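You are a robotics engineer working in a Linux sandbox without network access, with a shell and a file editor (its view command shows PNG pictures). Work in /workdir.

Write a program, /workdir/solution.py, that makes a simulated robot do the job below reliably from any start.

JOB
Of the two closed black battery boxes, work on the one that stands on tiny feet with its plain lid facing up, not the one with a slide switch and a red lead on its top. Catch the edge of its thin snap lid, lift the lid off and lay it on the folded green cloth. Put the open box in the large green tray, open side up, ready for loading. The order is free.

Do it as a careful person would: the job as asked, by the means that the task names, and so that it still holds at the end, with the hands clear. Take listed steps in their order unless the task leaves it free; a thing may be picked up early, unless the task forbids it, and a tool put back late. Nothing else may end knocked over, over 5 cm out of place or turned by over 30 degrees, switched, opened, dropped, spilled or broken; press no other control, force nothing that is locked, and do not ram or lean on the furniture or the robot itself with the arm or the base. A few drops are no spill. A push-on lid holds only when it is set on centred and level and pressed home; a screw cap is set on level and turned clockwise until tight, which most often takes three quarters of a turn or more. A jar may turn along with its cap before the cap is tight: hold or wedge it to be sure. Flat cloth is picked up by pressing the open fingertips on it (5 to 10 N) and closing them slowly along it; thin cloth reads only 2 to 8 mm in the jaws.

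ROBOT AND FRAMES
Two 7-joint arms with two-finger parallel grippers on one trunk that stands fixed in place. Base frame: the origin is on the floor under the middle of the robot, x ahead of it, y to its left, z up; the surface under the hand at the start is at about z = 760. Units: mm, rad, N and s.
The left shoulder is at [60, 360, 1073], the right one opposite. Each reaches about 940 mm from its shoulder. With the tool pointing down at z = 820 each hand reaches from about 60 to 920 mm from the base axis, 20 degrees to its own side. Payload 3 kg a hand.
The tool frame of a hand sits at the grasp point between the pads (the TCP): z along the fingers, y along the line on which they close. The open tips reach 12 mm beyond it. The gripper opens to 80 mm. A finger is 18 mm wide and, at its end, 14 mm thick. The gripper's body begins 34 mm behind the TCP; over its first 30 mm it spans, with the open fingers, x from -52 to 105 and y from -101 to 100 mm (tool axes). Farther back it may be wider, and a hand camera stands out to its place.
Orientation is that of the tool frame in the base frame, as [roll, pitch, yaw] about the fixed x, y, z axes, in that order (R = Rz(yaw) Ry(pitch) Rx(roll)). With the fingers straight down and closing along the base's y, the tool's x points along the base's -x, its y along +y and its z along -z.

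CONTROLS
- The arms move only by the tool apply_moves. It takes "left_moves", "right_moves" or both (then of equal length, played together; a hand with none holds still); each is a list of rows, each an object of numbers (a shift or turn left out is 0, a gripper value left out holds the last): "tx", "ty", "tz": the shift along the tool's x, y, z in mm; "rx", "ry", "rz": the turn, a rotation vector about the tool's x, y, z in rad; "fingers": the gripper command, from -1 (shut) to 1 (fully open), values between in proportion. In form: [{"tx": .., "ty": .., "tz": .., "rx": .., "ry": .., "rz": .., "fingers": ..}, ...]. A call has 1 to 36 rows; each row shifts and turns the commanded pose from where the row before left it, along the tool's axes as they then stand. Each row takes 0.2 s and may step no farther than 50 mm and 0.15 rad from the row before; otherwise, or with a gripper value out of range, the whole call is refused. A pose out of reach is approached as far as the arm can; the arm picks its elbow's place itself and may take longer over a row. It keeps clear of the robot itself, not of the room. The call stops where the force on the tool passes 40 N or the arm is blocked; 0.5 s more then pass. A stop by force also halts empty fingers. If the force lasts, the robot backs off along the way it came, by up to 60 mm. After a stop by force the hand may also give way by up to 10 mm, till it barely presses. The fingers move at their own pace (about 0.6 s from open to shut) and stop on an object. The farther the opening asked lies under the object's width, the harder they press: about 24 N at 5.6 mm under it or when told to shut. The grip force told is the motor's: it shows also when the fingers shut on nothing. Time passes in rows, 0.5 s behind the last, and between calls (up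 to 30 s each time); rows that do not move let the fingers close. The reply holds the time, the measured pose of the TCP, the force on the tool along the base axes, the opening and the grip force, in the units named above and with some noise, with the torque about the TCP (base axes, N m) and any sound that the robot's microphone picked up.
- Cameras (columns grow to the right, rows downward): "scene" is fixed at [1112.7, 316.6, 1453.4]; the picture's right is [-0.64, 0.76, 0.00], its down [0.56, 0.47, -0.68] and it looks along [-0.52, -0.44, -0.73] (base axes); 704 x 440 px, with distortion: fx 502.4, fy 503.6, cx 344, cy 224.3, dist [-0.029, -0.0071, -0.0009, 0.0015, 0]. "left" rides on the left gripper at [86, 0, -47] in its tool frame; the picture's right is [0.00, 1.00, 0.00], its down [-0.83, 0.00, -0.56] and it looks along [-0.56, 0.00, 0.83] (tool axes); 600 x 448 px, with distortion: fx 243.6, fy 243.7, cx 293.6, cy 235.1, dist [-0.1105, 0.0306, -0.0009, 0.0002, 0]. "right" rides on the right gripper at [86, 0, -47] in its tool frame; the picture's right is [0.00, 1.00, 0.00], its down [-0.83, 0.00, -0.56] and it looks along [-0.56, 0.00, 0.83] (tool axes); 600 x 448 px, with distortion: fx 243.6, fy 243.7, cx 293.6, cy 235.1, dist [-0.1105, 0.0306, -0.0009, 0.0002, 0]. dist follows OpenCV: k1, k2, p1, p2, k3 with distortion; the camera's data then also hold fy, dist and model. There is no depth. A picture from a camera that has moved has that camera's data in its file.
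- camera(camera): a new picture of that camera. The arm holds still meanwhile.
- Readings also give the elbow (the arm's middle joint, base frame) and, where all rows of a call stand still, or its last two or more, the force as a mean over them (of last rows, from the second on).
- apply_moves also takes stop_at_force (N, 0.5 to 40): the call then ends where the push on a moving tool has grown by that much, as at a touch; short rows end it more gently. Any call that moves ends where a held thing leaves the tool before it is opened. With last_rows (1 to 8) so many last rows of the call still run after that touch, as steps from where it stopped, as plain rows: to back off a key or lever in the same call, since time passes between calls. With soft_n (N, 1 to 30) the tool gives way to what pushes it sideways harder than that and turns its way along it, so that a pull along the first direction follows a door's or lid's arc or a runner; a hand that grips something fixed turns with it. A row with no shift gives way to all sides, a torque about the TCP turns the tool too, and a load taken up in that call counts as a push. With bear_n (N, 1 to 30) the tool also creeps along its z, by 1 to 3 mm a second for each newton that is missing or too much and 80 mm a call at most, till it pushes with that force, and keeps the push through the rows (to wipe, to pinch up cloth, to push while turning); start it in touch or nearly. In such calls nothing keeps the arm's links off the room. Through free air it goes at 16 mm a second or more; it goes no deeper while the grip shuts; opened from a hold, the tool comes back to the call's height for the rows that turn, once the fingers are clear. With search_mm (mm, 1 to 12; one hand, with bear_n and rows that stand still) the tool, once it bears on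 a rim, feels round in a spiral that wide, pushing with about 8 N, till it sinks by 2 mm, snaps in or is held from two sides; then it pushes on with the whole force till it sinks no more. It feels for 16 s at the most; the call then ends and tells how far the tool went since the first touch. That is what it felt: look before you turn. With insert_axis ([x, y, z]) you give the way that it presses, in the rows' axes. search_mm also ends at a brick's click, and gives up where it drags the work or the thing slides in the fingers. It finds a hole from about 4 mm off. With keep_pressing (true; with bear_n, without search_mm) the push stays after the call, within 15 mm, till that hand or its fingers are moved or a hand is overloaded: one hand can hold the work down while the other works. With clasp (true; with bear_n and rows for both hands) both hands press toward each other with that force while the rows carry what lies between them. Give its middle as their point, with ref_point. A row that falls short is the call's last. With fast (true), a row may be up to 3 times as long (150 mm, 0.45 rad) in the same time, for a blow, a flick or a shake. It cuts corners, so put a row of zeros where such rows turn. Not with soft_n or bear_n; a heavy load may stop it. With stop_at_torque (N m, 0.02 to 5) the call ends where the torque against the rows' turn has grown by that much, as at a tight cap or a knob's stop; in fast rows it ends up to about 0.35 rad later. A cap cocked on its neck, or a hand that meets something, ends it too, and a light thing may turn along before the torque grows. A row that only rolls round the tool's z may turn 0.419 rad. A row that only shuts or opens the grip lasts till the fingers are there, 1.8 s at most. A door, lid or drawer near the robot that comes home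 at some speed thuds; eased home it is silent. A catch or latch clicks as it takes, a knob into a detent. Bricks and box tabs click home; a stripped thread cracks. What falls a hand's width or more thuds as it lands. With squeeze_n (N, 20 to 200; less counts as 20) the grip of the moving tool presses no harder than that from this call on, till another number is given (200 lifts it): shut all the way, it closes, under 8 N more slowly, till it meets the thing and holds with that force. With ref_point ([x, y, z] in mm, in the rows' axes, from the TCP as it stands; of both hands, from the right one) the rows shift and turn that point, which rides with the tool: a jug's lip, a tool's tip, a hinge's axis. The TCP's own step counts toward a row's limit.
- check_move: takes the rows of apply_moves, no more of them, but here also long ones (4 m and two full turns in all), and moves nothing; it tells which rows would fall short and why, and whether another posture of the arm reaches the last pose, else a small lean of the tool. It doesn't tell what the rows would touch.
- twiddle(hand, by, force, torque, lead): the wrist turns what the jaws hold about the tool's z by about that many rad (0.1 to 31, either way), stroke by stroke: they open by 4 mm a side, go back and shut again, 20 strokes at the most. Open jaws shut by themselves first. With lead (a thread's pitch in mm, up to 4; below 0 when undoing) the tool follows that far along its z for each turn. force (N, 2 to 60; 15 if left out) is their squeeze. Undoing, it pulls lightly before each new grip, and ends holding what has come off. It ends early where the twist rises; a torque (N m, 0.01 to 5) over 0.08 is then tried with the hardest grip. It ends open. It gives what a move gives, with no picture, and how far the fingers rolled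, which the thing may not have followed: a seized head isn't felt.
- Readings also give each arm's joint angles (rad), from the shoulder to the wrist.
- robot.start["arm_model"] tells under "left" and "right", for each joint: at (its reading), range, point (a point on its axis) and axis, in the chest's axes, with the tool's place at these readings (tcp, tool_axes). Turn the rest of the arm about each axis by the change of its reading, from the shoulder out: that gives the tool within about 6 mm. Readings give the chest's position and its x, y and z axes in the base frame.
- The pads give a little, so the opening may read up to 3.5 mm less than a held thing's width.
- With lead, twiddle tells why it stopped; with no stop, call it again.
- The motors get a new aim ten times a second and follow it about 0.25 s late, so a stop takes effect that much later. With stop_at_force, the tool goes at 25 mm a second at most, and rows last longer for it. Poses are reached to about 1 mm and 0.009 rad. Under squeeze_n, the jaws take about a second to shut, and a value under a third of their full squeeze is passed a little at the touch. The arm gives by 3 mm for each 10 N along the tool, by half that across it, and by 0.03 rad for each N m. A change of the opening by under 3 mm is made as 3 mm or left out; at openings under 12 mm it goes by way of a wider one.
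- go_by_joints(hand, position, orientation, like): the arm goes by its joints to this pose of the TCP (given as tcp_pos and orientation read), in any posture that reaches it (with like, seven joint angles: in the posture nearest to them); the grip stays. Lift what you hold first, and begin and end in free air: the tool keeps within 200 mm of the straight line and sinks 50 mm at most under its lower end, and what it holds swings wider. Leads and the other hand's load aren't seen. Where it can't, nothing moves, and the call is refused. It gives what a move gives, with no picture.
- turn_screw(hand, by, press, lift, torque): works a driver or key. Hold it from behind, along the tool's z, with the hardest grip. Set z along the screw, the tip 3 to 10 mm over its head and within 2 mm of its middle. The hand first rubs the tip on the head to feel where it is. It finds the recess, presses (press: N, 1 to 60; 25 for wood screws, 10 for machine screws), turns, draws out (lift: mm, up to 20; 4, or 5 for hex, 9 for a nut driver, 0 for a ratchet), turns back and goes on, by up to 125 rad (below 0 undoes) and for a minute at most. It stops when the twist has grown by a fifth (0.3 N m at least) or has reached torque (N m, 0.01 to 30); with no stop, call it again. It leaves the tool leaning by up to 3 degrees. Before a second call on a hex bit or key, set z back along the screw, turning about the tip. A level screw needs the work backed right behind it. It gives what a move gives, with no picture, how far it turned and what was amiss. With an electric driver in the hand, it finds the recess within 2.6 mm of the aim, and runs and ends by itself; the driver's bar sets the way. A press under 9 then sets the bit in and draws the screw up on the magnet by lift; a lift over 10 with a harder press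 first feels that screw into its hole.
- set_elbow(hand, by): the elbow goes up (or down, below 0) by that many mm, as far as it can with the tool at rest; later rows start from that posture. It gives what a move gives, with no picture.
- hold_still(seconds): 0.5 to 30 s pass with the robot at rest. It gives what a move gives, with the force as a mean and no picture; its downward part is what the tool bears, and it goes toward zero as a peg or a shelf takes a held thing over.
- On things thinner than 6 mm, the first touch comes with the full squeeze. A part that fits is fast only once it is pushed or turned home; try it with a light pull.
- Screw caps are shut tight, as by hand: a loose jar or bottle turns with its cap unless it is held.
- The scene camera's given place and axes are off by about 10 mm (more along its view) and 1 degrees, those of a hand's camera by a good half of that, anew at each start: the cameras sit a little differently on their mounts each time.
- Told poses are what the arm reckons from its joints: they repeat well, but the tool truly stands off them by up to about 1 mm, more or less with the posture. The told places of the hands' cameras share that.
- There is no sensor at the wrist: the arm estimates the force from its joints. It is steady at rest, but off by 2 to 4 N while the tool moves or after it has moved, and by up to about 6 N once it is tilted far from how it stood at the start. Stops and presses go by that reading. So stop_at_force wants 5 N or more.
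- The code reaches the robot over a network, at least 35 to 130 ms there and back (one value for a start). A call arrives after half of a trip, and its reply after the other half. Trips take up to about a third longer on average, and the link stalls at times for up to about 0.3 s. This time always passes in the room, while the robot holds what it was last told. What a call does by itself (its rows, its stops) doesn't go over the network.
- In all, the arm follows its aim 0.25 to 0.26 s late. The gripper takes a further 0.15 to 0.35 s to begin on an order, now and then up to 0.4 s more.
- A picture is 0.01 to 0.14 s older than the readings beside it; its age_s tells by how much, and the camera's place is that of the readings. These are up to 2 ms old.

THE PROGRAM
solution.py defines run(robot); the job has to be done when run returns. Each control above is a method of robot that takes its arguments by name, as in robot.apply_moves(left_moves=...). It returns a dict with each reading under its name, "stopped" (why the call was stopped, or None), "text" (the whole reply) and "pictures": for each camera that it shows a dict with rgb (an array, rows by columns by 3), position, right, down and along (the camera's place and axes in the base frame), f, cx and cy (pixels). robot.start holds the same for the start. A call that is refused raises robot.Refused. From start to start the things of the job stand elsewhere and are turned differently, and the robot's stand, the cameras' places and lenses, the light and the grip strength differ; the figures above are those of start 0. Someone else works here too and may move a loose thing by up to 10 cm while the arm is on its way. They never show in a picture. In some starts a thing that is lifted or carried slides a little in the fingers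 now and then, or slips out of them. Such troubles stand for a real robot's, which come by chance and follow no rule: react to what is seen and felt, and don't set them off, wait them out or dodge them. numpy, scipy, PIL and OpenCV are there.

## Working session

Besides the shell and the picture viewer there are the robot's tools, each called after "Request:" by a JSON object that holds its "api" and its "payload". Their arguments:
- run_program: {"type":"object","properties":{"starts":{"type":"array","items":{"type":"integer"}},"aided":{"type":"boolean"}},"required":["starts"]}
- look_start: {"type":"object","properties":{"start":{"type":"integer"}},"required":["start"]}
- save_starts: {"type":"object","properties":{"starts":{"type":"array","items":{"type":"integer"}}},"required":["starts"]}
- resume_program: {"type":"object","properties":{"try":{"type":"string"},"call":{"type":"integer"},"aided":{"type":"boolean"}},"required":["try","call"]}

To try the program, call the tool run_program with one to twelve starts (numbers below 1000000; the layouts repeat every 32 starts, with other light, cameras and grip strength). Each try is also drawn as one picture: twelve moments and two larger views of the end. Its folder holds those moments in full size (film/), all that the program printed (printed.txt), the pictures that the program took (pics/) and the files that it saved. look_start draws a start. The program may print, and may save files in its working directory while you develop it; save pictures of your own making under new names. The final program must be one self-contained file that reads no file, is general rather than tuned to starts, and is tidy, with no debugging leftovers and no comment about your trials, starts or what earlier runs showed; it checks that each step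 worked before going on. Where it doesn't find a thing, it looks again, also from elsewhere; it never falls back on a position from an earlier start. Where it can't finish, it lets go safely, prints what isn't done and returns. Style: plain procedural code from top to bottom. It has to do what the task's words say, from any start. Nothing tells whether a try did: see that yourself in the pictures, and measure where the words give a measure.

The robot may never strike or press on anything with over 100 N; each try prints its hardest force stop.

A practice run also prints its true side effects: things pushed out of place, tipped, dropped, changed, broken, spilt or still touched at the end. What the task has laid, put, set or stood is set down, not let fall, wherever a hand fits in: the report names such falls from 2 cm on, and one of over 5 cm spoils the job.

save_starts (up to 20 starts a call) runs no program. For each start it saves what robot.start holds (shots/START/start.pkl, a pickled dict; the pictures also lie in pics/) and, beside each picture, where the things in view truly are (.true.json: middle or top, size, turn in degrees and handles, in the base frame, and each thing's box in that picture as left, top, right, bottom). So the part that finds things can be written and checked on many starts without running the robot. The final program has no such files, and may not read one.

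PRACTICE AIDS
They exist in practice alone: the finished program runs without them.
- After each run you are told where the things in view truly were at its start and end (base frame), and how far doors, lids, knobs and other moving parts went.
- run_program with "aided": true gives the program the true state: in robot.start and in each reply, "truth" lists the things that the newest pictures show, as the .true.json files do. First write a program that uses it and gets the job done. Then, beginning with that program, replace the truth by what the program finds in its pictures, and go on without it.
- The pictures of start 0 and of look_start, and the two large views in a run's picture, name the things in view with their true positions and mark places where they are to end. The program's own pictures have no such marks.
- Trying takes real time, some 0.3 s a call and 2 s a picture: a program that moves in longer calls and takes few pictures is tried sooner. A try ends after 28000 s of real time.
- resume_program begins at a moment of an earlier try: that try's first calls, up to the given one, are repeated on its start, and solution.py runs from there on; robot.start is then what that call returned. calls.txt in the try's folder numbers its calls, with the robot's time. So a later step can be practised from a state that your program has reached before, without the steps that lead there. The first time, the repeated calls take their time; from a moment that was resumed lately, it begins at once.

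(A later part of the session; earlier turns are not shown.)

Request:
{"api": "run_program", "payload": {"starts": [137,138,139,140,141,142,143,144,145,146,147,148]}}

```text
start 137: the program ran to its end; ended at 138 s after 88 calls; force stops 0; side effects: none; picture: runs/071_start137/film.png
truly, at the start (base frame, mm): footed battery box middle [864.0, 173.0, 770.0], turned -94.0 degrees; folded cleaning cloth middle [689.0, -334.0, 770.0], turned -67.0 degrees; kit tray top [648.0, -88.0, 763.0], turned -154.0 degrees; kit tray middle [648.0, -88.0, 775.0], turned -154.0 degrees; red button cap middle [873.0, -223.0, 773.0], slid to -0.0 (shut 0.0, open 0.0); green button cap middle [881.0, -243.0, 773.0], slid to -0.0 (shut 0.0, open 0.0); push button middle [881.0, -243.0, 765.0], turned -40.0 degrees; buttons tray middle [890.0, -250.0, 767.0], turned -90.0 degrees; blue button cap middle [903.0, -228.0, 773.0], slid to -0.0 (shut 0.0, open 0.0); white button cap middle [898.0, -275.0, 773.0], slid to -0.0 (shut 0.0, open 0.0); push button middle [903.0, -228.0, 765.0], turned -115.0 degrees; push button middle [898.0, -275.0, 765.0], turned -20.0 degrees; insulating tape middle [890.0, -380.0, 769.0], turned -90.0 degrees; purple nine volt battery middle [747.0, 266.0, 769.0], turned -89.0 degrees; lamp module middle [650.0, -510.0, 775.0], turned -90.0 degrees; propeller middle [558.0, -516.0, 804.0], turned to 0.0 degrees (shut 0.0, open 360.0)
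truly, at the end (base frame, mm): footed battery box middle [604.0, -105.0, 771.0], turned -88.0 degrees; folded cleaning cloth middle [689.0, -334.0, 770.0], turned -67.0 degrees; kit tray top [648.0, -88.0, 763.0], turned -154.0 degrees; propeller middle [558.0, -516.0, 804.0], turned to 0.0 degrees (shut 0.0, open 360.0); motor module middle [550.0, -510.0, 780.0], turned -90.0 degrees; lamp module middle [650.0, -510.0, 775.0], turned -90.0 degrees; alkaline battery middle [748.0, 303.0, 768.0], turned 3.0 degrees; alkaline battery middle [748.0, 289.0, 768.0], turned 3.0 degrees; purple nine volt battery middle [747.0, 266.0, 769.0], turned -89.0 degrees; footed battery box lid middle [685.0, -334.0, 781.0], turned -88.0 degrees; voltmeter module middle [750.0, -510.0, 771.0], turned -90.0 degrees; red battery lead middle [765.0, 202.0, 771.0]; black battery lead middle [767.0, 204.0, 770.0]; microphone board middle [797.0, 300.0, 766.0], turned -90.0 degrees; flat battery box lid middle [789.0, 227.0, 762.0], turned 86.0 degrees; barrel plug middle [750.0, 153.0, 766.0], turned 95.0 degrees
truly, parts that move: red button cap slides from 0 (shut) to 0 (open) mm: -0 at the start, -0 to -0 on the way, -0 at the end; green button cap slides from 0 (shut) to 0 (open) mm: -0 at the start, -0 to -0 on the way, -0 at the end; blue button cap slides from 0 (shut) to 0 (open) mm: -0 at the start, -0 to -0 on the way, -0 at the end; white button cap slides from 0 (shut) to 0 (open) mm: -0 at the start, -0 to -0 on the way, -0 at the end; propeller turns from 0 (shut) to 360 (open) degrees: 0 at the start, 0 to 0 on the way, 0 at the end; yellow button cap slides from 0 (shut) to 0 (open) mm: -0 at the start, -0 to -0 on the way, -0 at the end; flat battery box switch slides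 from -3 (shut) to 0 (open) mm: -0 at the start, -0 to -0 on the way, -0 at the end
Done: the lid lies on the cloth
Done: the open box stands in the tray

start 138: the program ran to its end; ended at 136 s after 87 calls; force stops 0; side effects: none; picture: runs/071_start138/film.png
truly, at the start (base frame, mm): footed battery box middle [864.0, 123.0, 770.0], turned -94.0 degrees; folded cleaning cloth middle [690.0, -407.0, 770.0], turned -75.0 degrees; kit tray top [674.0, -194.0, 762.0], turned -5.0 degrees; kit tray middle [674.0, -194.0, 774.0], turned -5.0 degrees; red jumper pin middle [702.0, 277.0, 763.0], turned 162.0 degrees; red jumper wire middle [715.0, 312.0, 762.0]; purple nine volt battery middle [747.0, 216.0, 769.0], turned -89.0 degrees; alkaline battery middle [748.0, 239.0, 768.0], turned 3.0 degrees; alkaline battery middle [748.0, 253.0, 768.0], turned 3.0 degrees; red jumper wire middle [729.0, 314.0, 762.0]; red battery lead middle [765.0, 152.0, 771.0]; black jumper wire middle [720.0, 353.0, 762.0]; black battery lead middle [767.0, 154.0, 770.0]; barrel plug middle [750.0, 103.0, 766.0], turned 123.0 degrees; propeller middle [558.0, -566.0, 804.0], turned to 0.0 degrees (shut 0.0, open 360.0); orange jumper wire middle [736.0, 354.0, 762.0]
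truly, at the end (base frame, mm): footed battery box middle [625.0, -188.0, 771.0], turned -109.0 degrees; folded cleaning cloth middle [690.0, -407.0, 770.0], turned -75.0 degrees; kit tray top [674.0, -195.0, 762.0], turned -5.0 degrees; propeller middle [558.0, -566.0, 804.0], turned to 0.0 degrees (shut 0.0, open 360.0); motor module middle [550.0, -560.0, 780.0], turned -90.0 degrees; lamp module middle [650.0, -560.0, 775.0], turned -90.0 degrees; red jumper pin middle [702.0, 277.0, 763.0], turned 162.0 degrees; red jumper wire middle [715.0, 312.0, 762.0]; footed battery box lid middle [686.0, -406.0, 781.0], turned -109.0 degrees; alkaline battery middle [748.0, 253.0, 768.0], turned 3.0 degrees; alkaline battery middle [748.0, 239.0, 768.0], turned 3.0 degrees; purple nine volt battery middle [747.0, 216.0, 769.0], turned -89.0 degrees; voltmeter module middle [750.0, -560.0, 771.0], turned -90.0 degrees; red battery lead middle [765.0, 152.0, 771.0]; black battery lead middle [767.0, 154.0, 770.0]; flat battery box lid middle [789.0, 177.0, 762.0], turned 86.0 degrees
truly, parts that move: propeller turns from 0 (shut) to 360 (open) degrees: 0 at the start, 0 to 0 on the way, 0 at the end; red button cap slides from 0 (shut) to 0 (open) mm: -0 at the start, -0 to -0 on the way, -0 at the end; green button cap slides from 0 (shut) to 0 (open) mm: -0 at the start, -0 to -0 on the way, -0 at the end; blue button cap slides from 0 (shut) to 0 (open) mm: -0 at the start, -0 to -0 on the way, -0 at the end; white button cap slides from 0 (shut) to 0 (open) mm: -0 at the start, -0 to -0 on the way, -0 at the end; yellow button cap slides from 0 (shut) to 0 (open) mm: -0 at the start, -0 to -0 on the way, -0 at the end; flat battery box switch slides from -3 (shut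) to 0 (open) mm: -0 at the start, -0 to -0 on the way, -0 at the end
Done: the lid lies on the cloth
Done: the open box stands in the tray

start 139: the program ran to its end; ended at 136 s after 86 calls; force stops 0; side effects: none; picture: runs/071_start139/film.png
truly, at the start (base frame, mm): footed battery box middle [864.0, 123.0, 770.0], turned -94.0 degrees; folded cleaning cloth middle [695.0, -375.0, 770.0], turned -60.0 degrees; kit tray top [667.0, -133.0, 762.0], turned -36.0 degrees; red jumper wire middle [715.0, 312.0, 762.0]; red jumper wire middle [729.0, 314.0, 762.0]; black jumper wire middle [720.0, 353.0, 762.0]; alkaline battery middle [748.0, 253.0, 768.0], turned 3.0 degrees; alkaline battery middle [748.0, 239.0, 768.0], turned 3.0 degrees; purple nine volt battery middle [747.0, 216.0, 769.0], turned -89.0 degrees; orange jumper wire middle [736.0, 354.0, 762.0]; green jumper wire middle [742.0, 358.0, 762.0]; white jumper wire middle [748.0, 353.0, 762.0]; blue jumper wire middle [755.0, 358.0, 762.0]; yellow jumper wire middle [761.0, 348.0, 762.0]; microphone board middle [797.0, 250.0, 766.0], turned -90.0 degrees; red battery lead middle [765.0, 152.0, 771.0]
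truly, at the end (base frame, mm): footed battery box middle [628.0, -104.0, 771.0], turned -141.0 degrees; folded cleaning cloth middle [695.0, -375.0, 770.0], turned -60.0 degrees; kit tray top [667.0, -133.0, 762.0], turned -36.0 degrees; propeller middle [558.0, -566.0, 804.0], turned to 0.0 degrees (shut 0.0, open 360.0); motor module middle [550.0, -560.0, 780.0], turned -90.0 degrees; lamp module middle [650.0, -560.0, 775.0], turned -90.0 degrees; footed battery box lid middle [692.0, -374.0, 781.0], turned -140.0 degrees; alkaline battery middle [748.0, 253.0, 768.0], turned 3.0 degrees; alkaline battery middle [748.0, 239.0, 768.0], turned 3.0 degrees; purple nine volt battery middle [747.0, 216.0, 769.0], turned -89.0 degrees; voltmeter module middle [750.0, -560.0, 771.0], turned -90.0 degrees; microphone board middle [797.0, 250.0, 766.0], turned -90.0 degrees; red battery lead middle [765.0, 152.0, 771.0]; black battery lead middle [767.0, 154.0, 770.0]; red probe lead middle [749.0, 529.0, 766.0]; line sensor middle [832.0, 318.0, 765.0], turned -83.0 degrees
truly, parts that move: red button cap slides from 0 (shut) to 0 (open) mm: -0 at the start, -0 to -0 on the way, -0 at the end; propeller turns from 0 (shut) to 360 (open) degrees: 0 at the start, 0 to 0 on the way, 0 at the end; yellow button cap slides from 0 (shut) to 0 (open) mm: -0 at the start, -0 to -0 on the way, -0 at the end; flat battery box switch slides from -3 (shut) to 0 (open) mm: -0 at the start, -0 to -0 on the way, -0 at the end; green button cap slides from 0 (shut) to 0 (open) mm: -0 at the start, -0 to -0 on the way, -0 at the end; blue button cap slides from 0 (shut) to 0 (open) mm: -0 at the start, -0 to -0 on the way, -0 at the end; white button cap slides from 0 (shut) to 0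 (open) mm: -0 at the start, -0 to -0 on the way, -0 at the end
Done: the lid lies on the cloth
Done: the open box stands in the tray

start 140: the program ran to its end; ended at 151 s after 100 calls; force stops 0; side effects: none; picture: runs/071_start140/film.png
truly, at the start (base frame, mm): footed battery box middle [814.0, 123.0, 770.0], turned -94.0 degrees; folded cleaning cloth middle [643.0, -370.0, 770.0], turned 65.0 degrees; kit tray top [625.0, -153.0, 762.0], turned -6.0 degrees; kit tray middle [625.0, -153.0, 774.0], turned -6.0 degrees; red button cap middle [823.0, -273.0, 773.0], slid to -0.0 (shut 0.0, open 0.0); push button middle [823.0, -273.0, 765.0], turned -78.0 degrees; green button cap middle [831.0, -293.0, 773.0], slid to -0.0 (shut 0.0, open 0.0); push button middle [831.0, -293.0, 765.0], turned -40.0 degrees; purple nine volt battery middle [697.0, 216.0, 769.0], turned -89.0 degrees; alkaline battery middle [698.0, 239.0, 768.0], turned 3.0 degrees; alkaline battery middle [698.0, 253.0, 768.0], turned 3.0 degrees; buttons tray middle [840.0, -300.0, 767.0], turned -90.0 degrees; red jumper wire middle [665.0, 312.0, 762.0]; blue button cap middle [853.0, -278.0, 773.0], slid to -0.0 (shut 0.0, open 0.0); white button cap middle [848.0, -325.0, 773.0], slid to -0.0 (shut 0.0, open 0.0); red jumper wire middle [679.0, 314.0, 762.0]
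truly, at the end (base frame, mm): footed battery box middle [576.0, -142.0, 771.0], turned -109.0 degrees; folded cleaning cloth middle [643.0, -370.0, 770.0], turned 65.0 degrees; kit tray top [625.0, -153.0, 762.0], turned -6.0 degrees; propeller middle [508.0, -566.0, 804.0], turned to 0.0 degrees (shut 0.0, open 360.0); motor module middle [500.0, -560.0, 780.0], turned -90.0 degrees; lamp module middle [600.0, -560.0, 775.0], turned -90.0 degrees; red jumper pin middle [652.0, 277.0, 763.0], turned 162.0 degrees; red jumper pin middle [666.0, 251.0, 763.0], turned -80.0 degrees; footed battery box lid middle [636.0, -365.0, 781.0], turned -109.0 degrees; alkaline battery middle [698.0, 253.0, 768.0], turned 3.0 degrees; alkaline battery middle [698.0, 239.0, 768.0], turned 3.0 degrees; purple nine volt battery middle [697.0, 216.0, 769.0], turned -89.0 degrees; voltmeter module middle [700.0, -560.0, 771.0], turned -90.0 degrees; microphone board middle [747.0, 251.0, 766.0], turned -90.0 degrees; line sensor middle [782.0, 318.0, 765.0], turned -83.0 degrees; red battery lead middle [715.0, 152.0, 771.0]
truly, parts that move: red button cap slides from 0 (shut) to 0 (open) mm: -0 at the start, -0 to -0 on the way, -0 at the end; green button cap slides from 0 (shut) to 0 (open) mm: -0 at the start, -0 to -0 on the way, -0 at the end; blue button cap slides from 0 (shut) to 0 (open) mm: -0 at the start, -0 to -0 on the way, -0 at the end; white button cap slides from 0 (shut) to 0 (open) mm: -0 at the start, -0 to -0 on the way, -0 at the end; propeller turns from 0 (shut) to 360 (open) degrees: 0 at the start, 0 to 0 on the way, 0 at the end; yellow button cap slides from 0 (shut) to 0 (open) mm: -0 at the start, -0 to -0 on the way, -0 at the end; flat battery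 box switch slides from -3 (shut) to 0 (open) mm: -0 at the start, -0 to -0 on the way, -0 at the end
Done: the lid lies on the cloth
Done: the open box stands in the tray

start 141: the program ran to its end; ended at 137 s after 83 calls; force stops 0; side effects: none; picture: runs/071_start141/film.png
truly, at the start (base frame, mm): footed battery box middle [864.0, 173.0, 770.0], turned -94.0 degrees; folded cleaning cloth middle [663.0, -333.0, 770.0], turned 63.0 degrees; kit tray top [633.0, -90.0, 763.0], turned -90.0 degrees; kit tray middle [633.0, -90.0, 775.0], turned -90.0 degrees; purple nine volt battery middle [747.0, 266.0, 769.0], turned -89.0 degrees; red jumper wire middle [715.0, 362.0, 762.0]; alkaline battery middle [748.0, 289.0, 768.0], turned 3.0 degrees; alkaline battery middle [748.0, 303.0, 768.0], turned 3.0 degrees; red jumper wire middle [729.0, 364.0, 762.0]; red battery lead middle [765.0, 202.0, 771.0]; black battery lead middle [767.0, 204.0, 770.0]; barrel plug middle [750.0, 153.0, 766.0], turned 107.0 degrees; black jumper wire middle [720.0, 403.0, 762.0]; orange jumper wire middle [736.0, 404.0, 762.0]; green jumper wire middle [742.0, 408.0, 762.0]; white jumper wire middle [748.0, 404.0, 762.0]
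truly, at the end (base frame, mm): footed battery box middle [629.0, -41.0, 773.0], turned -175.0 degrees; folded cleaning cloth middle [663.0, -333.0, 770.0], turned 63.0 degrees; kit tray top [633.0, -90.0, 763.0], turned -90.0 degrees; propeller middle [558.0, -516.0, 804.0], turned to 0.0 degrees (shut 0.0, open 360.0); motor module middle [550.0, -510.0, 780.0], turned -90.0 degrees; lamp module middle [650.0, -510.0, 775.0], turned -90.0 degrees; red jumper wire middle [715.0, 362.0, 762.0]; red jumper wire middle [729.0, 364.0, 762.0]; alkaline battery middle [748.0, 303.0, 768.0], turned 3.0 degrees; alkaline battery middle [748.0, 289.0, 768.0], turned 3.0 degrees; purple nine volt battery middle [747.0, 266.0, 769.0], turned -89.0 degrees; footed battery box lid middle [655.0, -331.0, 781.0], turned -178.0 degrees; yellow jumper wire middle [761.0, 399.0, 762.0]; voltmeter module middle [750.0, -510.0, 771.0], turned -90.0 degrees; red battery lead middle [765.0, 202.0, 771.0]; black battery lead middle [767.0, 204.0, 770.0]
truly, parts that move: red button cap slides from 0 (shut) to 0 (open) mm: -0 at the start, -0 to -0 on the way, -0 at the end; green button cap slides from 0 (shut) to 0 (open) mm: -0 at the start, -0 to -0 on the way, -0 at the end; blue button cap slides from 0 (shut) to 0 (open) mm: -0 at the start, -0 to -0 on the way, -0 at the end; white button cap slides from 0 (shut) to 0 (open) mm: -0 at the start, -0 to -0 on the way, -0 at the end; propeller turns from 0 (shut) to 360 (open) degrees: 0 at the start, 0 to 0 on the way, 0 at the end; yellow button cap slides from 0 (shut) to 0 (open) mm: -0 at the start, -0 to -0 on the way, -0 at the end; flat battery box switch slides from -3 (shut) to 0 (open) mm: -0 at the start, -0 to -0 on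 the way, -0 at the end
Done: the lid lies on the cloth
Done: the open box stands in the tray

start 142: the program ran to its end; ended at 141 s after 84 calls; force stops 0; side effects: none; picture: runs/071_start142/film.png
truly, at the start (base frame, mm): footed battery box middle [814.0, 123.0, 770.0], turned -94.0 degrees; folded cleaning cloth middle [657.0, -409.0, 770.0], turned -64.0 degrees; kit tray top [616.0, -150.0, 763.0], turned -81.0 degrees; kit tray middle [616.0, -150.0, 775.0], turned -81.0 degrees; alkaline battery middle [698.0, 253.0, 768.0], turned 3.0 degrees; purple nine volt battery middle [697.0, 216.0, 769.0], turned -89.0 degrees; alkaline battery middle [698.0, 239.0, 768.0], turned 3.0 degrees; red jumper wire middle [665.0, 312.0, 762.0]; black jumper pin middle [680.0, 310.0, 763.0], turned -73.0 degrees; red jumper wire middle [679.0, 314.0, 762.0]; orange jumper pin middle [687.0, 306.0, 763.0], turned -91.0 degrees; green jumper pin middle [692.0, 312.0, 763.0], turned -82.0 degrees; white jumper pin middle [698.0, 306.0, 763.0], turned -79.0 degrees; blue jumper pin middle [701.0, 312.0, 763.0], turned -77.0 degrees; yellow jumper pin middle [709.0, 295.0, 763.0], turned -73.0 degrees; red jumper pin middle [650.0, 371.0, 763.0], turned 106.0 degrees
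truly, at the end (base frame, mm): footed battery box middle [612.0, -98.0, 771.0], turned 179.0 degrees; folded cleaning cloth middle [657.0, -409.0, 770.0], turned -64.0 degrees; kit tray top [616.0, -150.0, 763.0], turned -81.0 degrees; propeller middle [508.0, -566.0, 804.0], turned to 0.0 degrees (shut 0.0, open 360.0); motor module middle [500.0, -560.0, 780.0], turned -90.0 degrees; lamp module middle [600.0, -560.0, 775.0], turned -90.0 degrees; red jumper pin middle [650.0, 371.0, 763.0], turned 106.0 degrees; red jumper wire middle [665.0, 312.0, 762.0]; black jumper wire middle [670.0, 353.0, 762.0]; black jumper pin middle [663.0, 397.0, 763.0], turned 99.0 degrees; black jumper pin middle [680.0, 310.0, 763.0], turned -73.0 degrees; red jumper wire middle [679.0, 314.0, 762.0]; red jumper pin middle [676.0, 378.0, 763.0], turned 97.0 degrees; orange jumper pin middle [687.0, 306.0, 763.0], turned -91.0 degrees; orange jumper wire middle [686.0, 354.0, 762.0]; green jumper pin middle [692.0, 312.0, 763.0], turned -82.0 degrees
truly, parts that move: red button cap slides from 0 (shut) to 0 (open) mm: -0 at the start, -0 to -0 on the way, -0 at the end; green button cap slides from 0 (shut) to 0 (open) mm: -0 at the start, -0 to -0 on the way, -0 at the end; blue button cap slides from 0 (shut) to 0 (open) mm: -0 at the start, -0 to -0 on the way, -0 at the end; propeller turns from 0 (shut) to 360 (open) degrees: 0 at the start, 0 to 0 on the way, 0 at the end; yellow button cap slides from 0 (shut) to 0 (open) mm: -0 at the start, -0 to -0 on the way, -0 at the end; flat battery box switch slides from -3 (shut) to 0 (open) mm: -0 at the start, -0 to -0 on the way, -0 at the end; white button cap slides from 0 (shut) to 0 (open) mm: -0 at the start, -0 to -0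 on the way, -0 at the end
Done: the lid lies on the cloth
Done: the open box stands in the tray

start 143: the program ran to its end; ended at 182 s after 126 calls; force stops 0; side effects: none; picture: runs/071_start143/film.png
truly, at the start (base frame, mm): footed battery box middle [864.0, 173.0, 770.0], turned -94.0 degrees; folded cleaning cloth middle [631.0, -341.0, 770.0], turned 1.0 degrees; kit tray top [648.0, -85.0, 762.0], turned 154.0 degrees; red jumper wire middle [715.0, 362.0, 762.0]; purple nine volt battery middle [747.0, 266.0, 769.0], turned -89.0 degrees; alkaline battery middle [748.0, 303.0, 768.0], turned 3.0 degrees; alkaline battery middle [748.0, 289.0, 768.0], turned 3.0 degrees; red jumper wire middle [729.0, 364.0, 762.0]; black jumper wire middle [720.0, 403.0, 762.0]; red battery lead middle [765.0, 202.0, 771.0]; orange jumper wire middle [736.0, 404.0, 762.0]; black battery lead middle [767.0, 204.0, 770.0]; green jumper wire middle [742.0, 408.0, 762.0]; white jumper wire middle [748.0, 403.0, 762.0]; yellow jumper wire middle [761.0, 398.0, 762.0]; microphone board middle [797.0, 300.0, 766.0], turned -90.0 degrees
truly, at the end (base frame, mm): footed battery box middle [609.0, -62.0, 771.0], turned -131.0 degrees; folded cleaning cloth middle [631.0, -341.0, 770.0], turned 1.0 degrees; kit tray top [649.0, -85.0, 762.0], turned 154.0 degrees; propeller middle [558.0, -516.0, 804.0], turned to 0.0 degrees (shut 0.0, open 360.0); motor module middle [550.0, -510.0, 780.0], turned -90.0 degrees; lamp module middle [650.0, -510.0, 775.0], turned -90.0 degrees; red jumper pin middle [702.0, 327.0, 763.0], turned 162.0 degrees; red jumper wire middle [715.0, 362.0, 762.0]; black jumper pin middle [730.0, 360.0, 763.0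], turned -73.0 degrees; footed battery box lid middle [633.0, -336.0, 781.0], turned -131.0 degrees; red jumper wire middle [729.0, 364.0, 762.0]; black jumper wire middle [720.0, 403.0, 762.0]; alkaline battery middle [748.0, 303.0, 768.0], turned 3.0 degrees; green jumper pin middle [742.0, 362.0, 763.0], turned -82.0 degrees; alkaline battery middle [748.0, 289.0, 768.0], turned 3.0 degrees; purple nine volt battery middle [747.0, 266.0, 769.0], turned -89.0 degrees
truly, parts that move: propeller turns from 0 (shut) to 360 (open) degrees: 0 at the start, 0 to 0 on the way, 0 at the end; yellow button cap slides from 0 (shut) to 0 (open) mm: -0 at the start, -0 to -0 on the way, -0 at the end; flat battery box switch slides from -3 (shut) to 0 (open) mm: -0 at the start, -0 to -0 on the way, -0 at the end; red button cap slides from 0 (shut) to 0 (open) mm: -0 at the start, -0 to -0 on the way, -0 at the end; green button cap slides from 0 (shut) to 0 (open) mm: -0 at the start, -0 to -0 on the way, -0 at the end; blue button cap slides from 0 (shut) to 0 (open) mm: -0 at the start, -0 to -0 on the way, -0 at the end; white button cap slides from 0 (shut) to 0 (open) mm: -0 at the start, -0 to -0 on the way, -0 at the end
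Done: the lid lies on the cloth
Done: the open box stands in the tray

start 144: the program ran to its end; ended at 127 s after 81 calls; force stops 0; side effects: none; picture: runs/071_start144/film.png
truly, at the start (base frame, mm): footed battery box middle [814.0, 123.0, 770.0], turned -94.0 degrees; folded cleaning cloth middle [666.0, -308.0, 770.0], turned 16.0 degrees; kit tray top [655.0, -101.0, 763.0], turned 179.0 degrees; kit tray middle [655.0, -101.0, 775.0], turned 179.0 degrees; purple nine volt battery middle [697.0, 216.0, 769.0], turned -89.0 degrees; red jumper wire middle [665.0, 312.0, 762.0]; alkaline battery middle [698.0, 239.0, 768.0], turned 3.0 degrees; alkaline battery middle [698.0, 253.0, 768.0], turned 3.0 degrees; red jumper wire middle [679.0, 314.0, 762.0]; black jumper wire middle [670.0, 353.0, 762.0]; red battery lead middle [715.0, 152.0, 771.0]; black battery lead middle [717.0, 154.0, 770.0]; orange jumper wire middle [686.0, 354.0, 762.0]; green jumper wire middle [692.0, 358.0, 762.0]; white jumper wire middle [698.0, 354.0, 762.0]; barrel plug middle [700.0, 103.0, 766.0], turned 108.0 degrees
truly, at the end (base frame, mm): footed battery box middle [605.0, -94.0, 772.0], turned -107.0 degrees; folded cleaning cloth middle [666.0, -308.0, 770.0], turned 16.0 degrees; kit tray top [655.0, -102.0, 763.0], turned 179.0 degrees; propeller middle [508.0, -566.0, 804.0], turned to 0.0 degrees (shut 0.0, open 360.0); motor module middle [500.0, -560.0, 780.0], turned -90.0 degrees; lamp module middle [600.0, -560.0, 775.0], turned -90.0 degrees; red jumper wire middle [665.0, 312.0, 762.0]; red jumper pin middle [652.0, 277.0, 763.0], turned 162.0 degrees; red jumper wire middle [679.0, 314.0, 762.0]; red jumper pin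 middle [666.0, 251.0, 763.0], turned -80.0 degrees; alkaline battery middle [698.0, 253.0, 768.0], turned 3.0 degrees; alkaline battery middle [698.0, 239.0, 768.0], turned 3.0 degrees; purple nine volt battery middle [697.0, 216.0, 769.0], turned -89.0 degrees; voltmeter module middle [700.0, -560.0, 771.0], turned -90.0 degrees; microphone board middle [747.0, 251.0, 766.0], turned -90.0 degrees; line sensor middle [782.0, 318.0, 765.0], turned -83.0 degrees
truly, parts that move: red button cap slides from 0 (shut) to 0 (open) mm: -0 at the start, -0 to -0 on the way, -0 at the end; green button cap slides from 0 (shut) to 0 (open) mm: -0 at the start, -0 to -0 on the way, -0 at the end; propeller turns from 0 (shut) to 360 (open) degrees: 0 at the start, 0 to 0 on the way, 0 at the end; yellow button cap slides from 0 (shut) to 0 (open) mm: -0 at the start, -0 to -0 on the way, -0 at the end; flat battery box switch slides from -3 (shut) to 0 (open) mm: -0 at the start, -0 to -0 on the way, -0 at the end; microphone board trimmer turns from -120 (shut) to 120 (open) degrees: -0 at the start, -0 to -0 on the way, -0 at the end; white button cap slides from 0 (shut) to 0 (open) mm: -0 at the start, -0 to -0 on the way, -0 at the end; blue button cap slides from 0 (shut) to 0 (open) mm: -0 at the start, -0 to -0 on the way, -0 at the end
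Done: the lid lies on the cloth
Done: the open box stands in the tray

start 145: the program ran to its end; ended at 141 s after 94 calls; force stops 0; side effects: none; picture: runs/071_start145/film.png
truly, at the start (base frame, mm): footed battery box middle [814.0, 123.0, 770.0], turned -94.0 degrees; folded cleaning cloth middle [645.0, -388.0, 770.0], turned 121.0 degrees; kit tray top [654.0, -141.0, 762.0], turned 24.0 degrees; alkaline battery middle [698.0, 253.0, 768.0], turned 3.0 degrees; red jumper wire middle [665.0, 312.0, 762.0]; alkaline battery middle [698.0, 239.0, 768.0], turned 3.0 degrees; purple nine volt battery middle [697.0, 216.0, 769.0], turned -89.0 degrees; red jumper wire middle [679.0, 314.0, 762.0]; black jumper wire middle [670.0, 353.0, 762.0]; red jumper pin middle [650.0, 371.0, 763.0], turned 106.0 degrees; orange jumper wire middle [686.0, 354.0, 762.0]; green jumper wire middle [692.0, 358.0, 762.0]; white jumper wire middle [698.0, 353.0, 762.0]; yellow jumper wire middle [711.0, 348.0, 762.0]; blue jumper wire middle [705.0, 358.0, 762.0]; microphone board middle [747.0, 251.0, 766.0], turned -90.0 degrees
truly, at the end (base frame, mm): footed battery box middle [610.0, -153.0, 771.0], turned -91.0 degrees; folded cleaning cloth middle [645.0, -388.0, 770.0], turned 121.0 degrees; kit tray top [655.0, -141.0, 762.0], turned 24.0 degrees; propeller middle [508.0, -566.0, 804.0], turned to 0.0 degrees (shut 0.0, open 360.0); motor module middle [500.0, -560.0, 780.0], turned -90.0 degrees; lamp module middle [600.0, -560.0, 775.0], turned -90.0 degrees; footed battery box lid middle [639.0, -384.0, 781.0], turned -91.0 degrees; yellow jumper wire middle [711.0, 348.0, 762.0]; alkaline battery middle [698.0, 239.0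, 768.0], turned 3.0 degrees; purple nine volt battery middle [697.0, 216.0, 769.0], turned -89.0 degrees; voltmeter module middle [700.0, -560.0, 771.0], turned -90.0 degrees; microphone board middle [747.0, 251.0, 766.0], turned -90.0 degrees; line sensor middle [782.0, 318.0, 765.0], turned -83.0 degrees; red battery lead middle [715.0, 152.0, 771.0]; black battery lead middle [717.0, 154.0, 770.0]; digit display middle [777.0, 251.0, 767.0], turned -93.0 degrees
truly, parts that move: propeller turns from 0 (shut) to 360 (open) degrees: 0 at the start, 0 to 0 on the way, 0 at the end; yellow button cap slides from 0 (shut) to 0 (open) mm: -0 at the start, -0 to -0 on the way, -0 at the end; flat battery box switch slides from -3 (shut) to 0 (open) mm: -0 at the start, -0 to -0 on the way, -0 at the end; red button cap slides from 0 (shut) to 0 (open) mm: -0 at the start, -0 to -0 on the way, -0 at the end; green button cap slides from 0 (shut) to 0 (open) mm: -0 at the start, -0 to -0 on the way, -0 at the end; blue button cap slides from 0 (shut) to 0 (open) mm: -0 at the start, -0 to -0 on the way, -0 at the end; white button cap slides from 0 (shut) to 0 (open) mm: -0 at the start, -0 to -0 on the way, -0 at the end
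Done: the lid lies on the cloth
Done: the open box stands in the tray

start 146: the program ran to its end; ended at 234 s after 162 calls; force stops 0; side effects: none; picture: runs/071_start146/film.png
truly, at the start (base frame, mm): footed battery box middle [764.0, 173.0, 770.0], turned -94.0 degrees; folded cleaning cloth middle [583.0, -340.0, 770.0], turned 46.0 degrees; kit tray top [595.0, -110.0, 762.0], turned 166.0 degrees; purple nine volt battery middle [647.0, 266.0, 769.0], turned -89.0 degrees; alkaline battery middle [648.0, 289.0, 768.0], turned 3.0 degrees; alkaline battery middle [648.0, 303.0, 768.0], turned 3.0 degrees; red jumper wire middle [615.0, 362.0, 762.0]; red battery lead middle [665.0, 202.0, 771.0]; red jumper wire middle [629.0, 364.0, 762.0]; black battery lead middle [667.0, 204.0, 770.0]; kit tray middle [595.0, -110.0, 774.0], turned 166.0 degrees; flat battery box middle [689.0, 227.0, 771.0], turned 86.0 degrees; microphone board middle [697.0, 301.0, 766.0], turned -90.0 degrees; flat battery box lid middle [689.0, 227.0, 762.0], turned 86.0 degrees; black jumper wire middle [620.0, 403.0, 762.0]; gas sensor middle [720.0, 252.0, 769.0], turned -92.0 degrees
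truly, at the end (base frame, mm): footed battery box middle [548.0, -94.0, 771.0], turned -117.0 degrees; folded cleaning cloth middle [583.0, -340.0, 770.0], turned 46.0 degrees; kit tray top [595.0, -110.0, 762.0], turned 166.0 degrees; propeller middle [458.0, -516.0, 804.0], turned to 0.0 degrees (shut 0.0, open 360.0); motor module middle [450.0, -510.0, 780.0], turned -90.0 degrees; lamp module middle [550.0, -510.0, 775.0], turned -90.0 degrees; red jumper pin middle [602.0, 327.0, 763.0], turned 162.0 degrees; red jumper pin middle [616.0, 301.0, 763.0], turned -80.0 degrees; red jumper wire middle [615.0, 362.0, 762.0]; black jumper pin middle [630.0, 360.0, 763.0], turned -73.0 degrees; red jumper wire middle [629.0, 364.0, 762.0]; alkaline battery middle [648.0, 303.0, 768.0], turned 3.0 degrees; alkaline battery middle [648.0, 289.0, 768.0], turned 3.0 degrees; purple nine volt battery middle [647.0, 266.0, 769.0], turned -89.0 degrees; voltmeter module middle [650.0, -510.0, 771.0], turned -90.0 degrees; microphone board middle [697.0, 301.0, 766.0], turned -90.0 degrees
truly, parts that move: red button cap slides from 0 (shut) to 0 (open) mm: -0 at the start, -0 to -0 on the way, -0 at the end; green button cap slides from 0 (shut) to 0 (open) mm: -0 at the start, -0 to -0 on the way, -0 at the end; blue button cap slides from 0 (shut) to 0 (open) mm: -0 at the start, -0 to -0 on the way, -0 at the end; white button cap slides from 0 (shut) to 0 (open) mm: -0 at the start, -0 to -0 on the way, -0 at the end; propeller turns from 0 (shut) to 360 (open) degrees: 0 at the start, 0 to 0 on the way, 0 at the end; yellow button cap slides from 0 (shut) to 0 (open) mm: -0 at the start, -0 to -0 on the way, -0 at the end; flat battery box switch slides from -3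 (shut) to 0 (open) mm: -0 at the start, -0 to -0 on the way, -0 at the end; gas sensor trimmer turns from -120 (shut) to 120 (open) degrees: -0 at the start, -0 to -0 on the way, -0 at the end
Done: the lid lies on the cloth
Done: the open box stands in the tray

start 147: the program ran to its end; ended at 135 s after 84 calls; force stops 0; side effects: none; picture: runs/071_start147/film.png
truly, at the start (base frame, mm): footed battery box middle [764.0, 173.0, 770.0], turned -94.0 degrees; folded cleaning cloth middle [601.0, -326.0, 770.0], turned -61.0 degrees; kit tray top [575.0, -88.0, 763.0], turned 93.0 degrees; kit tray middle [575.0, -88.0, 775.0], turned 93.0 degrees; purple nine volt battery middle [647.0, 266.0, 769.0], turned -89.0 degrees; alkaline battery middle [648.0, 289.0, 768.0], turned 3.0 degrees; alkaline battery middle [648.0, 303.0, 768.0], turned 3.0 degrees; red battery lead middle [665.0, 202.0, 771.0]; black battery lead middle [667.0, 204.0, 770.0]; barrel plug middle [650.0, 153.0, 766.0], turned 110.0 degrees; red jumper wire middle [615.0, 362.0, 762.0]; flat battery box middle [689.0, 227.0, 771.0], turned 86.0 degrees; red jumper wire middle [629.0, 364.0, 762.0]; nine volt holder middle [684.0, 175.0, 771.0], turned -99.0 degrees; microphone board middle [697.0, 301.0, 766.0], turned -90.0 degrees; gas sensor middle [720.0, 252.0, 769.0], turned -92.0 degrees
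truly, at the end (base frame, mm): footed battery box middle [572.0, -38.0, 771.0], turned -176.0 degrees; folded cleaning cloth middle [601.0, -326.0, 770.0], turned -61.0 degrees; kit tray top [575.0, -88.0, 763.0], turned 93.0 degrees; propeller middle [458.0, -516.0, 804.0], turned to 0.0 degrees (shut 0.0, open 360.0); motor module middle [450.0, -510.0, 780.0], turned -90.0 degrees; lamp module middle [550.0, -510.0, 775.0], turned -90.0 degrees; alkaline battery middle [648.0, 289.0, 768.0], turned 3.0 degrees; purple nine volt battery middle [647.0, 266.0, 769.0], turned -89.0 degrees; voltmeter module middle [650.0, -510.0, 771.0], turned -90.0 degrees; microphone board middle [697.0, 301.0, 766.0], turned -90.0 degrees; red battery lead middle [665.0, 202.0, 771.0]; black battery lead middle [667.0, 204.0, 770.0]; flat battery box middle [689.0, 227.0, 771.0], turned 86.0 degrees; footed battery box lid middle [601.0, -322.0, 781.0], turned 179.0 degrees; gas sensor middle [720.0, 252.0, 769.0], turned -92.0 degrees; traffic light board middle [732.0, 331.0, 767.0], turned -78.0 degrees
truly, parts that move: red button cap slides from 0 (shut) to 0 (open) mm: -0 at the start, -0 to -0 on the way, -0 at the end; green button cap slides from 0 (shut) to 0 (open) mm: -0 at the start, -0 to -0 on the way, -0 at the end; blue button cap slides from 0 (shut) to 0 (open) mm: -0 at the start, -0 to -0 on the way, -0 at the end; white button cap slides from 0 (shut) to 0 (open) mm: -0 at the start, -0 to -0 on the way, -0 at the end; propeller turns from 0 (shut) to 360 (open) degrees: 0 at the start, 0 to 0 on the way, 0 at the end; yellow button cap slides from 0 (shut) to 0 (open) mm: -0 at the start, -0 to -0 on the way, -0 at the end; flat battery box switch slides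 from -3 (shut) to 0 (open) mm: -0 at the start, -0 to -0 on the way, -0 at the end
Done: the lid lies on the cloth
Done: the open box stands in the tray

start 148: the program ran to its end; ended at 143 s after 85 calls; force stops 0; side effects: none; picture: runs/071_start148/film.png
truly, at the start (base frame, mm): footed battery box middle [864.0, 73.0, 770.0], turned -94.0 degrees; folded cleaning cloth middle [638.0, -422.0, 770.0], turned -83.0 degrees; kit tray top [699.0, -209.0, 762.0], turned -171.0 degrees; purple nine volt battery middle [747.0, 166.0, 769.0], turned -89.0 degrees; alkaline battery middle [748.0, 189.0, 768.0], turned 3.0 degrees; alkaline battery middle [748.0, 203.0, 768.0], turned 3.0 degrees; red battery lead middle [765.0, 102.0, 771.0]; black battery lead middle [767.0, 104.0, 770.0]; red jumper wire middle [715.0, 262.0, 762.0]; red jumper wire middle [729.0, 264.0, 762.0]; orange jumper pin middle [737.0, 256.0, 763.0], turned -91.0 degrees; barrel plug middle [750.0, 53.0, 766.0], turned 123.0 degrees; flat battery box lid middle [789.0, 127.0, 762.0], turned 86.0 degrees; flat battery box middle [789.0, 127.0, 771.0], turned 86.0 degrees; kit tray middle [699.0, -209.0, 774.0], turned -171.0 degrees; microphone board middle [797.0, 200.0, 766.0], turned -90.0 degrees
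truly, at the end (base frame, mm): footed battery box middle [652.0, -211.0, 771.0], turned -96.0 degrees; folded cleaning cloth middle [638.0, -422.0, 770.0], turned -83.0 degrees; kit tray top [699.0, -209.0, 762.0], turned -171.0 degrees; propeller middle [558.0, -616.0, 804.0], turned to 0.0 degrees (shut 0.0, open 360.0); motor module middle [550.0, -610.0, 780.0], turned -90.0 degrees; footed battery box lid middle [634.0, -421.0, 781.0], turned -95.0 degrees; lamp module middle [650.0, -610.0, 775.0], turned -90.0 degrees; alkaline battery middle [748.0, 189.0, 768.0], turned 3.0 degrees; purple nine volt battery middle [747.0, 166.0, 769.0], turned -89.0 degrees; voltmeter module middle [750.0, -610.0, 771.0], turned -90.0 degrees; red battery lead middle [765.0, 102.0, 771.0]; black battery lead middle [767.0, 104.0, 770.0]; flat battery box lid middle [789.0, 127.0, 762.0], turned 86.0 degrees; gas sensor middle [820.0, 152.0, 769.0], turned -92.0 degrees; flat battery box middle [789.0, 127.0, 771.0], turned 86.0 degrees; barrel plug middle [750.0, 53.0, 766.0], turned 123.0 degrees
truly, parts that move: red button cap slides from 0 (shut) to 0 (open) mm: -0 at the start, -0 to -0 on the way, -0 at the end; propeller turns from 0 (shut) to 360 (open) degrees: 0 at the start, 0 to 0 on the way, 0 at the end; yellow button cap slides from 0 (shut) to 0 (open) mm: -0 at the start, -0 to -0 on the way, -0 at the end; flat battery box switch slides from -3 (shut) to 0 (open) mm: -0 at the start, -0 to -0 on the way, -0 at the end; green button cap slides from 0 (shut) to 0 (open) mm: -0 at the start, -0 to -0 on the way, -0 at the end; blue button cap slides from 0 (shut) to 0 (open) mm: -0 at the start, -0 to -0 on the way, -0 at the end; white button cap slides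 from 0 (shut) to 0 (open) mm: -0 at the start, -0 to -0 on the way, -0 at the end
Done: the lid lies on the cloth
Done: the open box stands in the tray
```

```bash
cd /workdir; ls runs | tail -30; diff solution.py bak/final_v12.py && echo same; wc -l solution.py
```

```text
068_start5
068_start6
068_start7
068_start8
068_start9
069_start10
069_start14
069_start15
069_start17
069_start18
069_start19
069_start21
069_start22
069_start23
069_start24
069_start4
069_start7
070_start10
071_start137
071_start138
071_start139
071_start140
071_start141
071_start142
071_start143
071_start144
071_start145
071_start146
071_start147
071_start148
same
1048 solution.py
```

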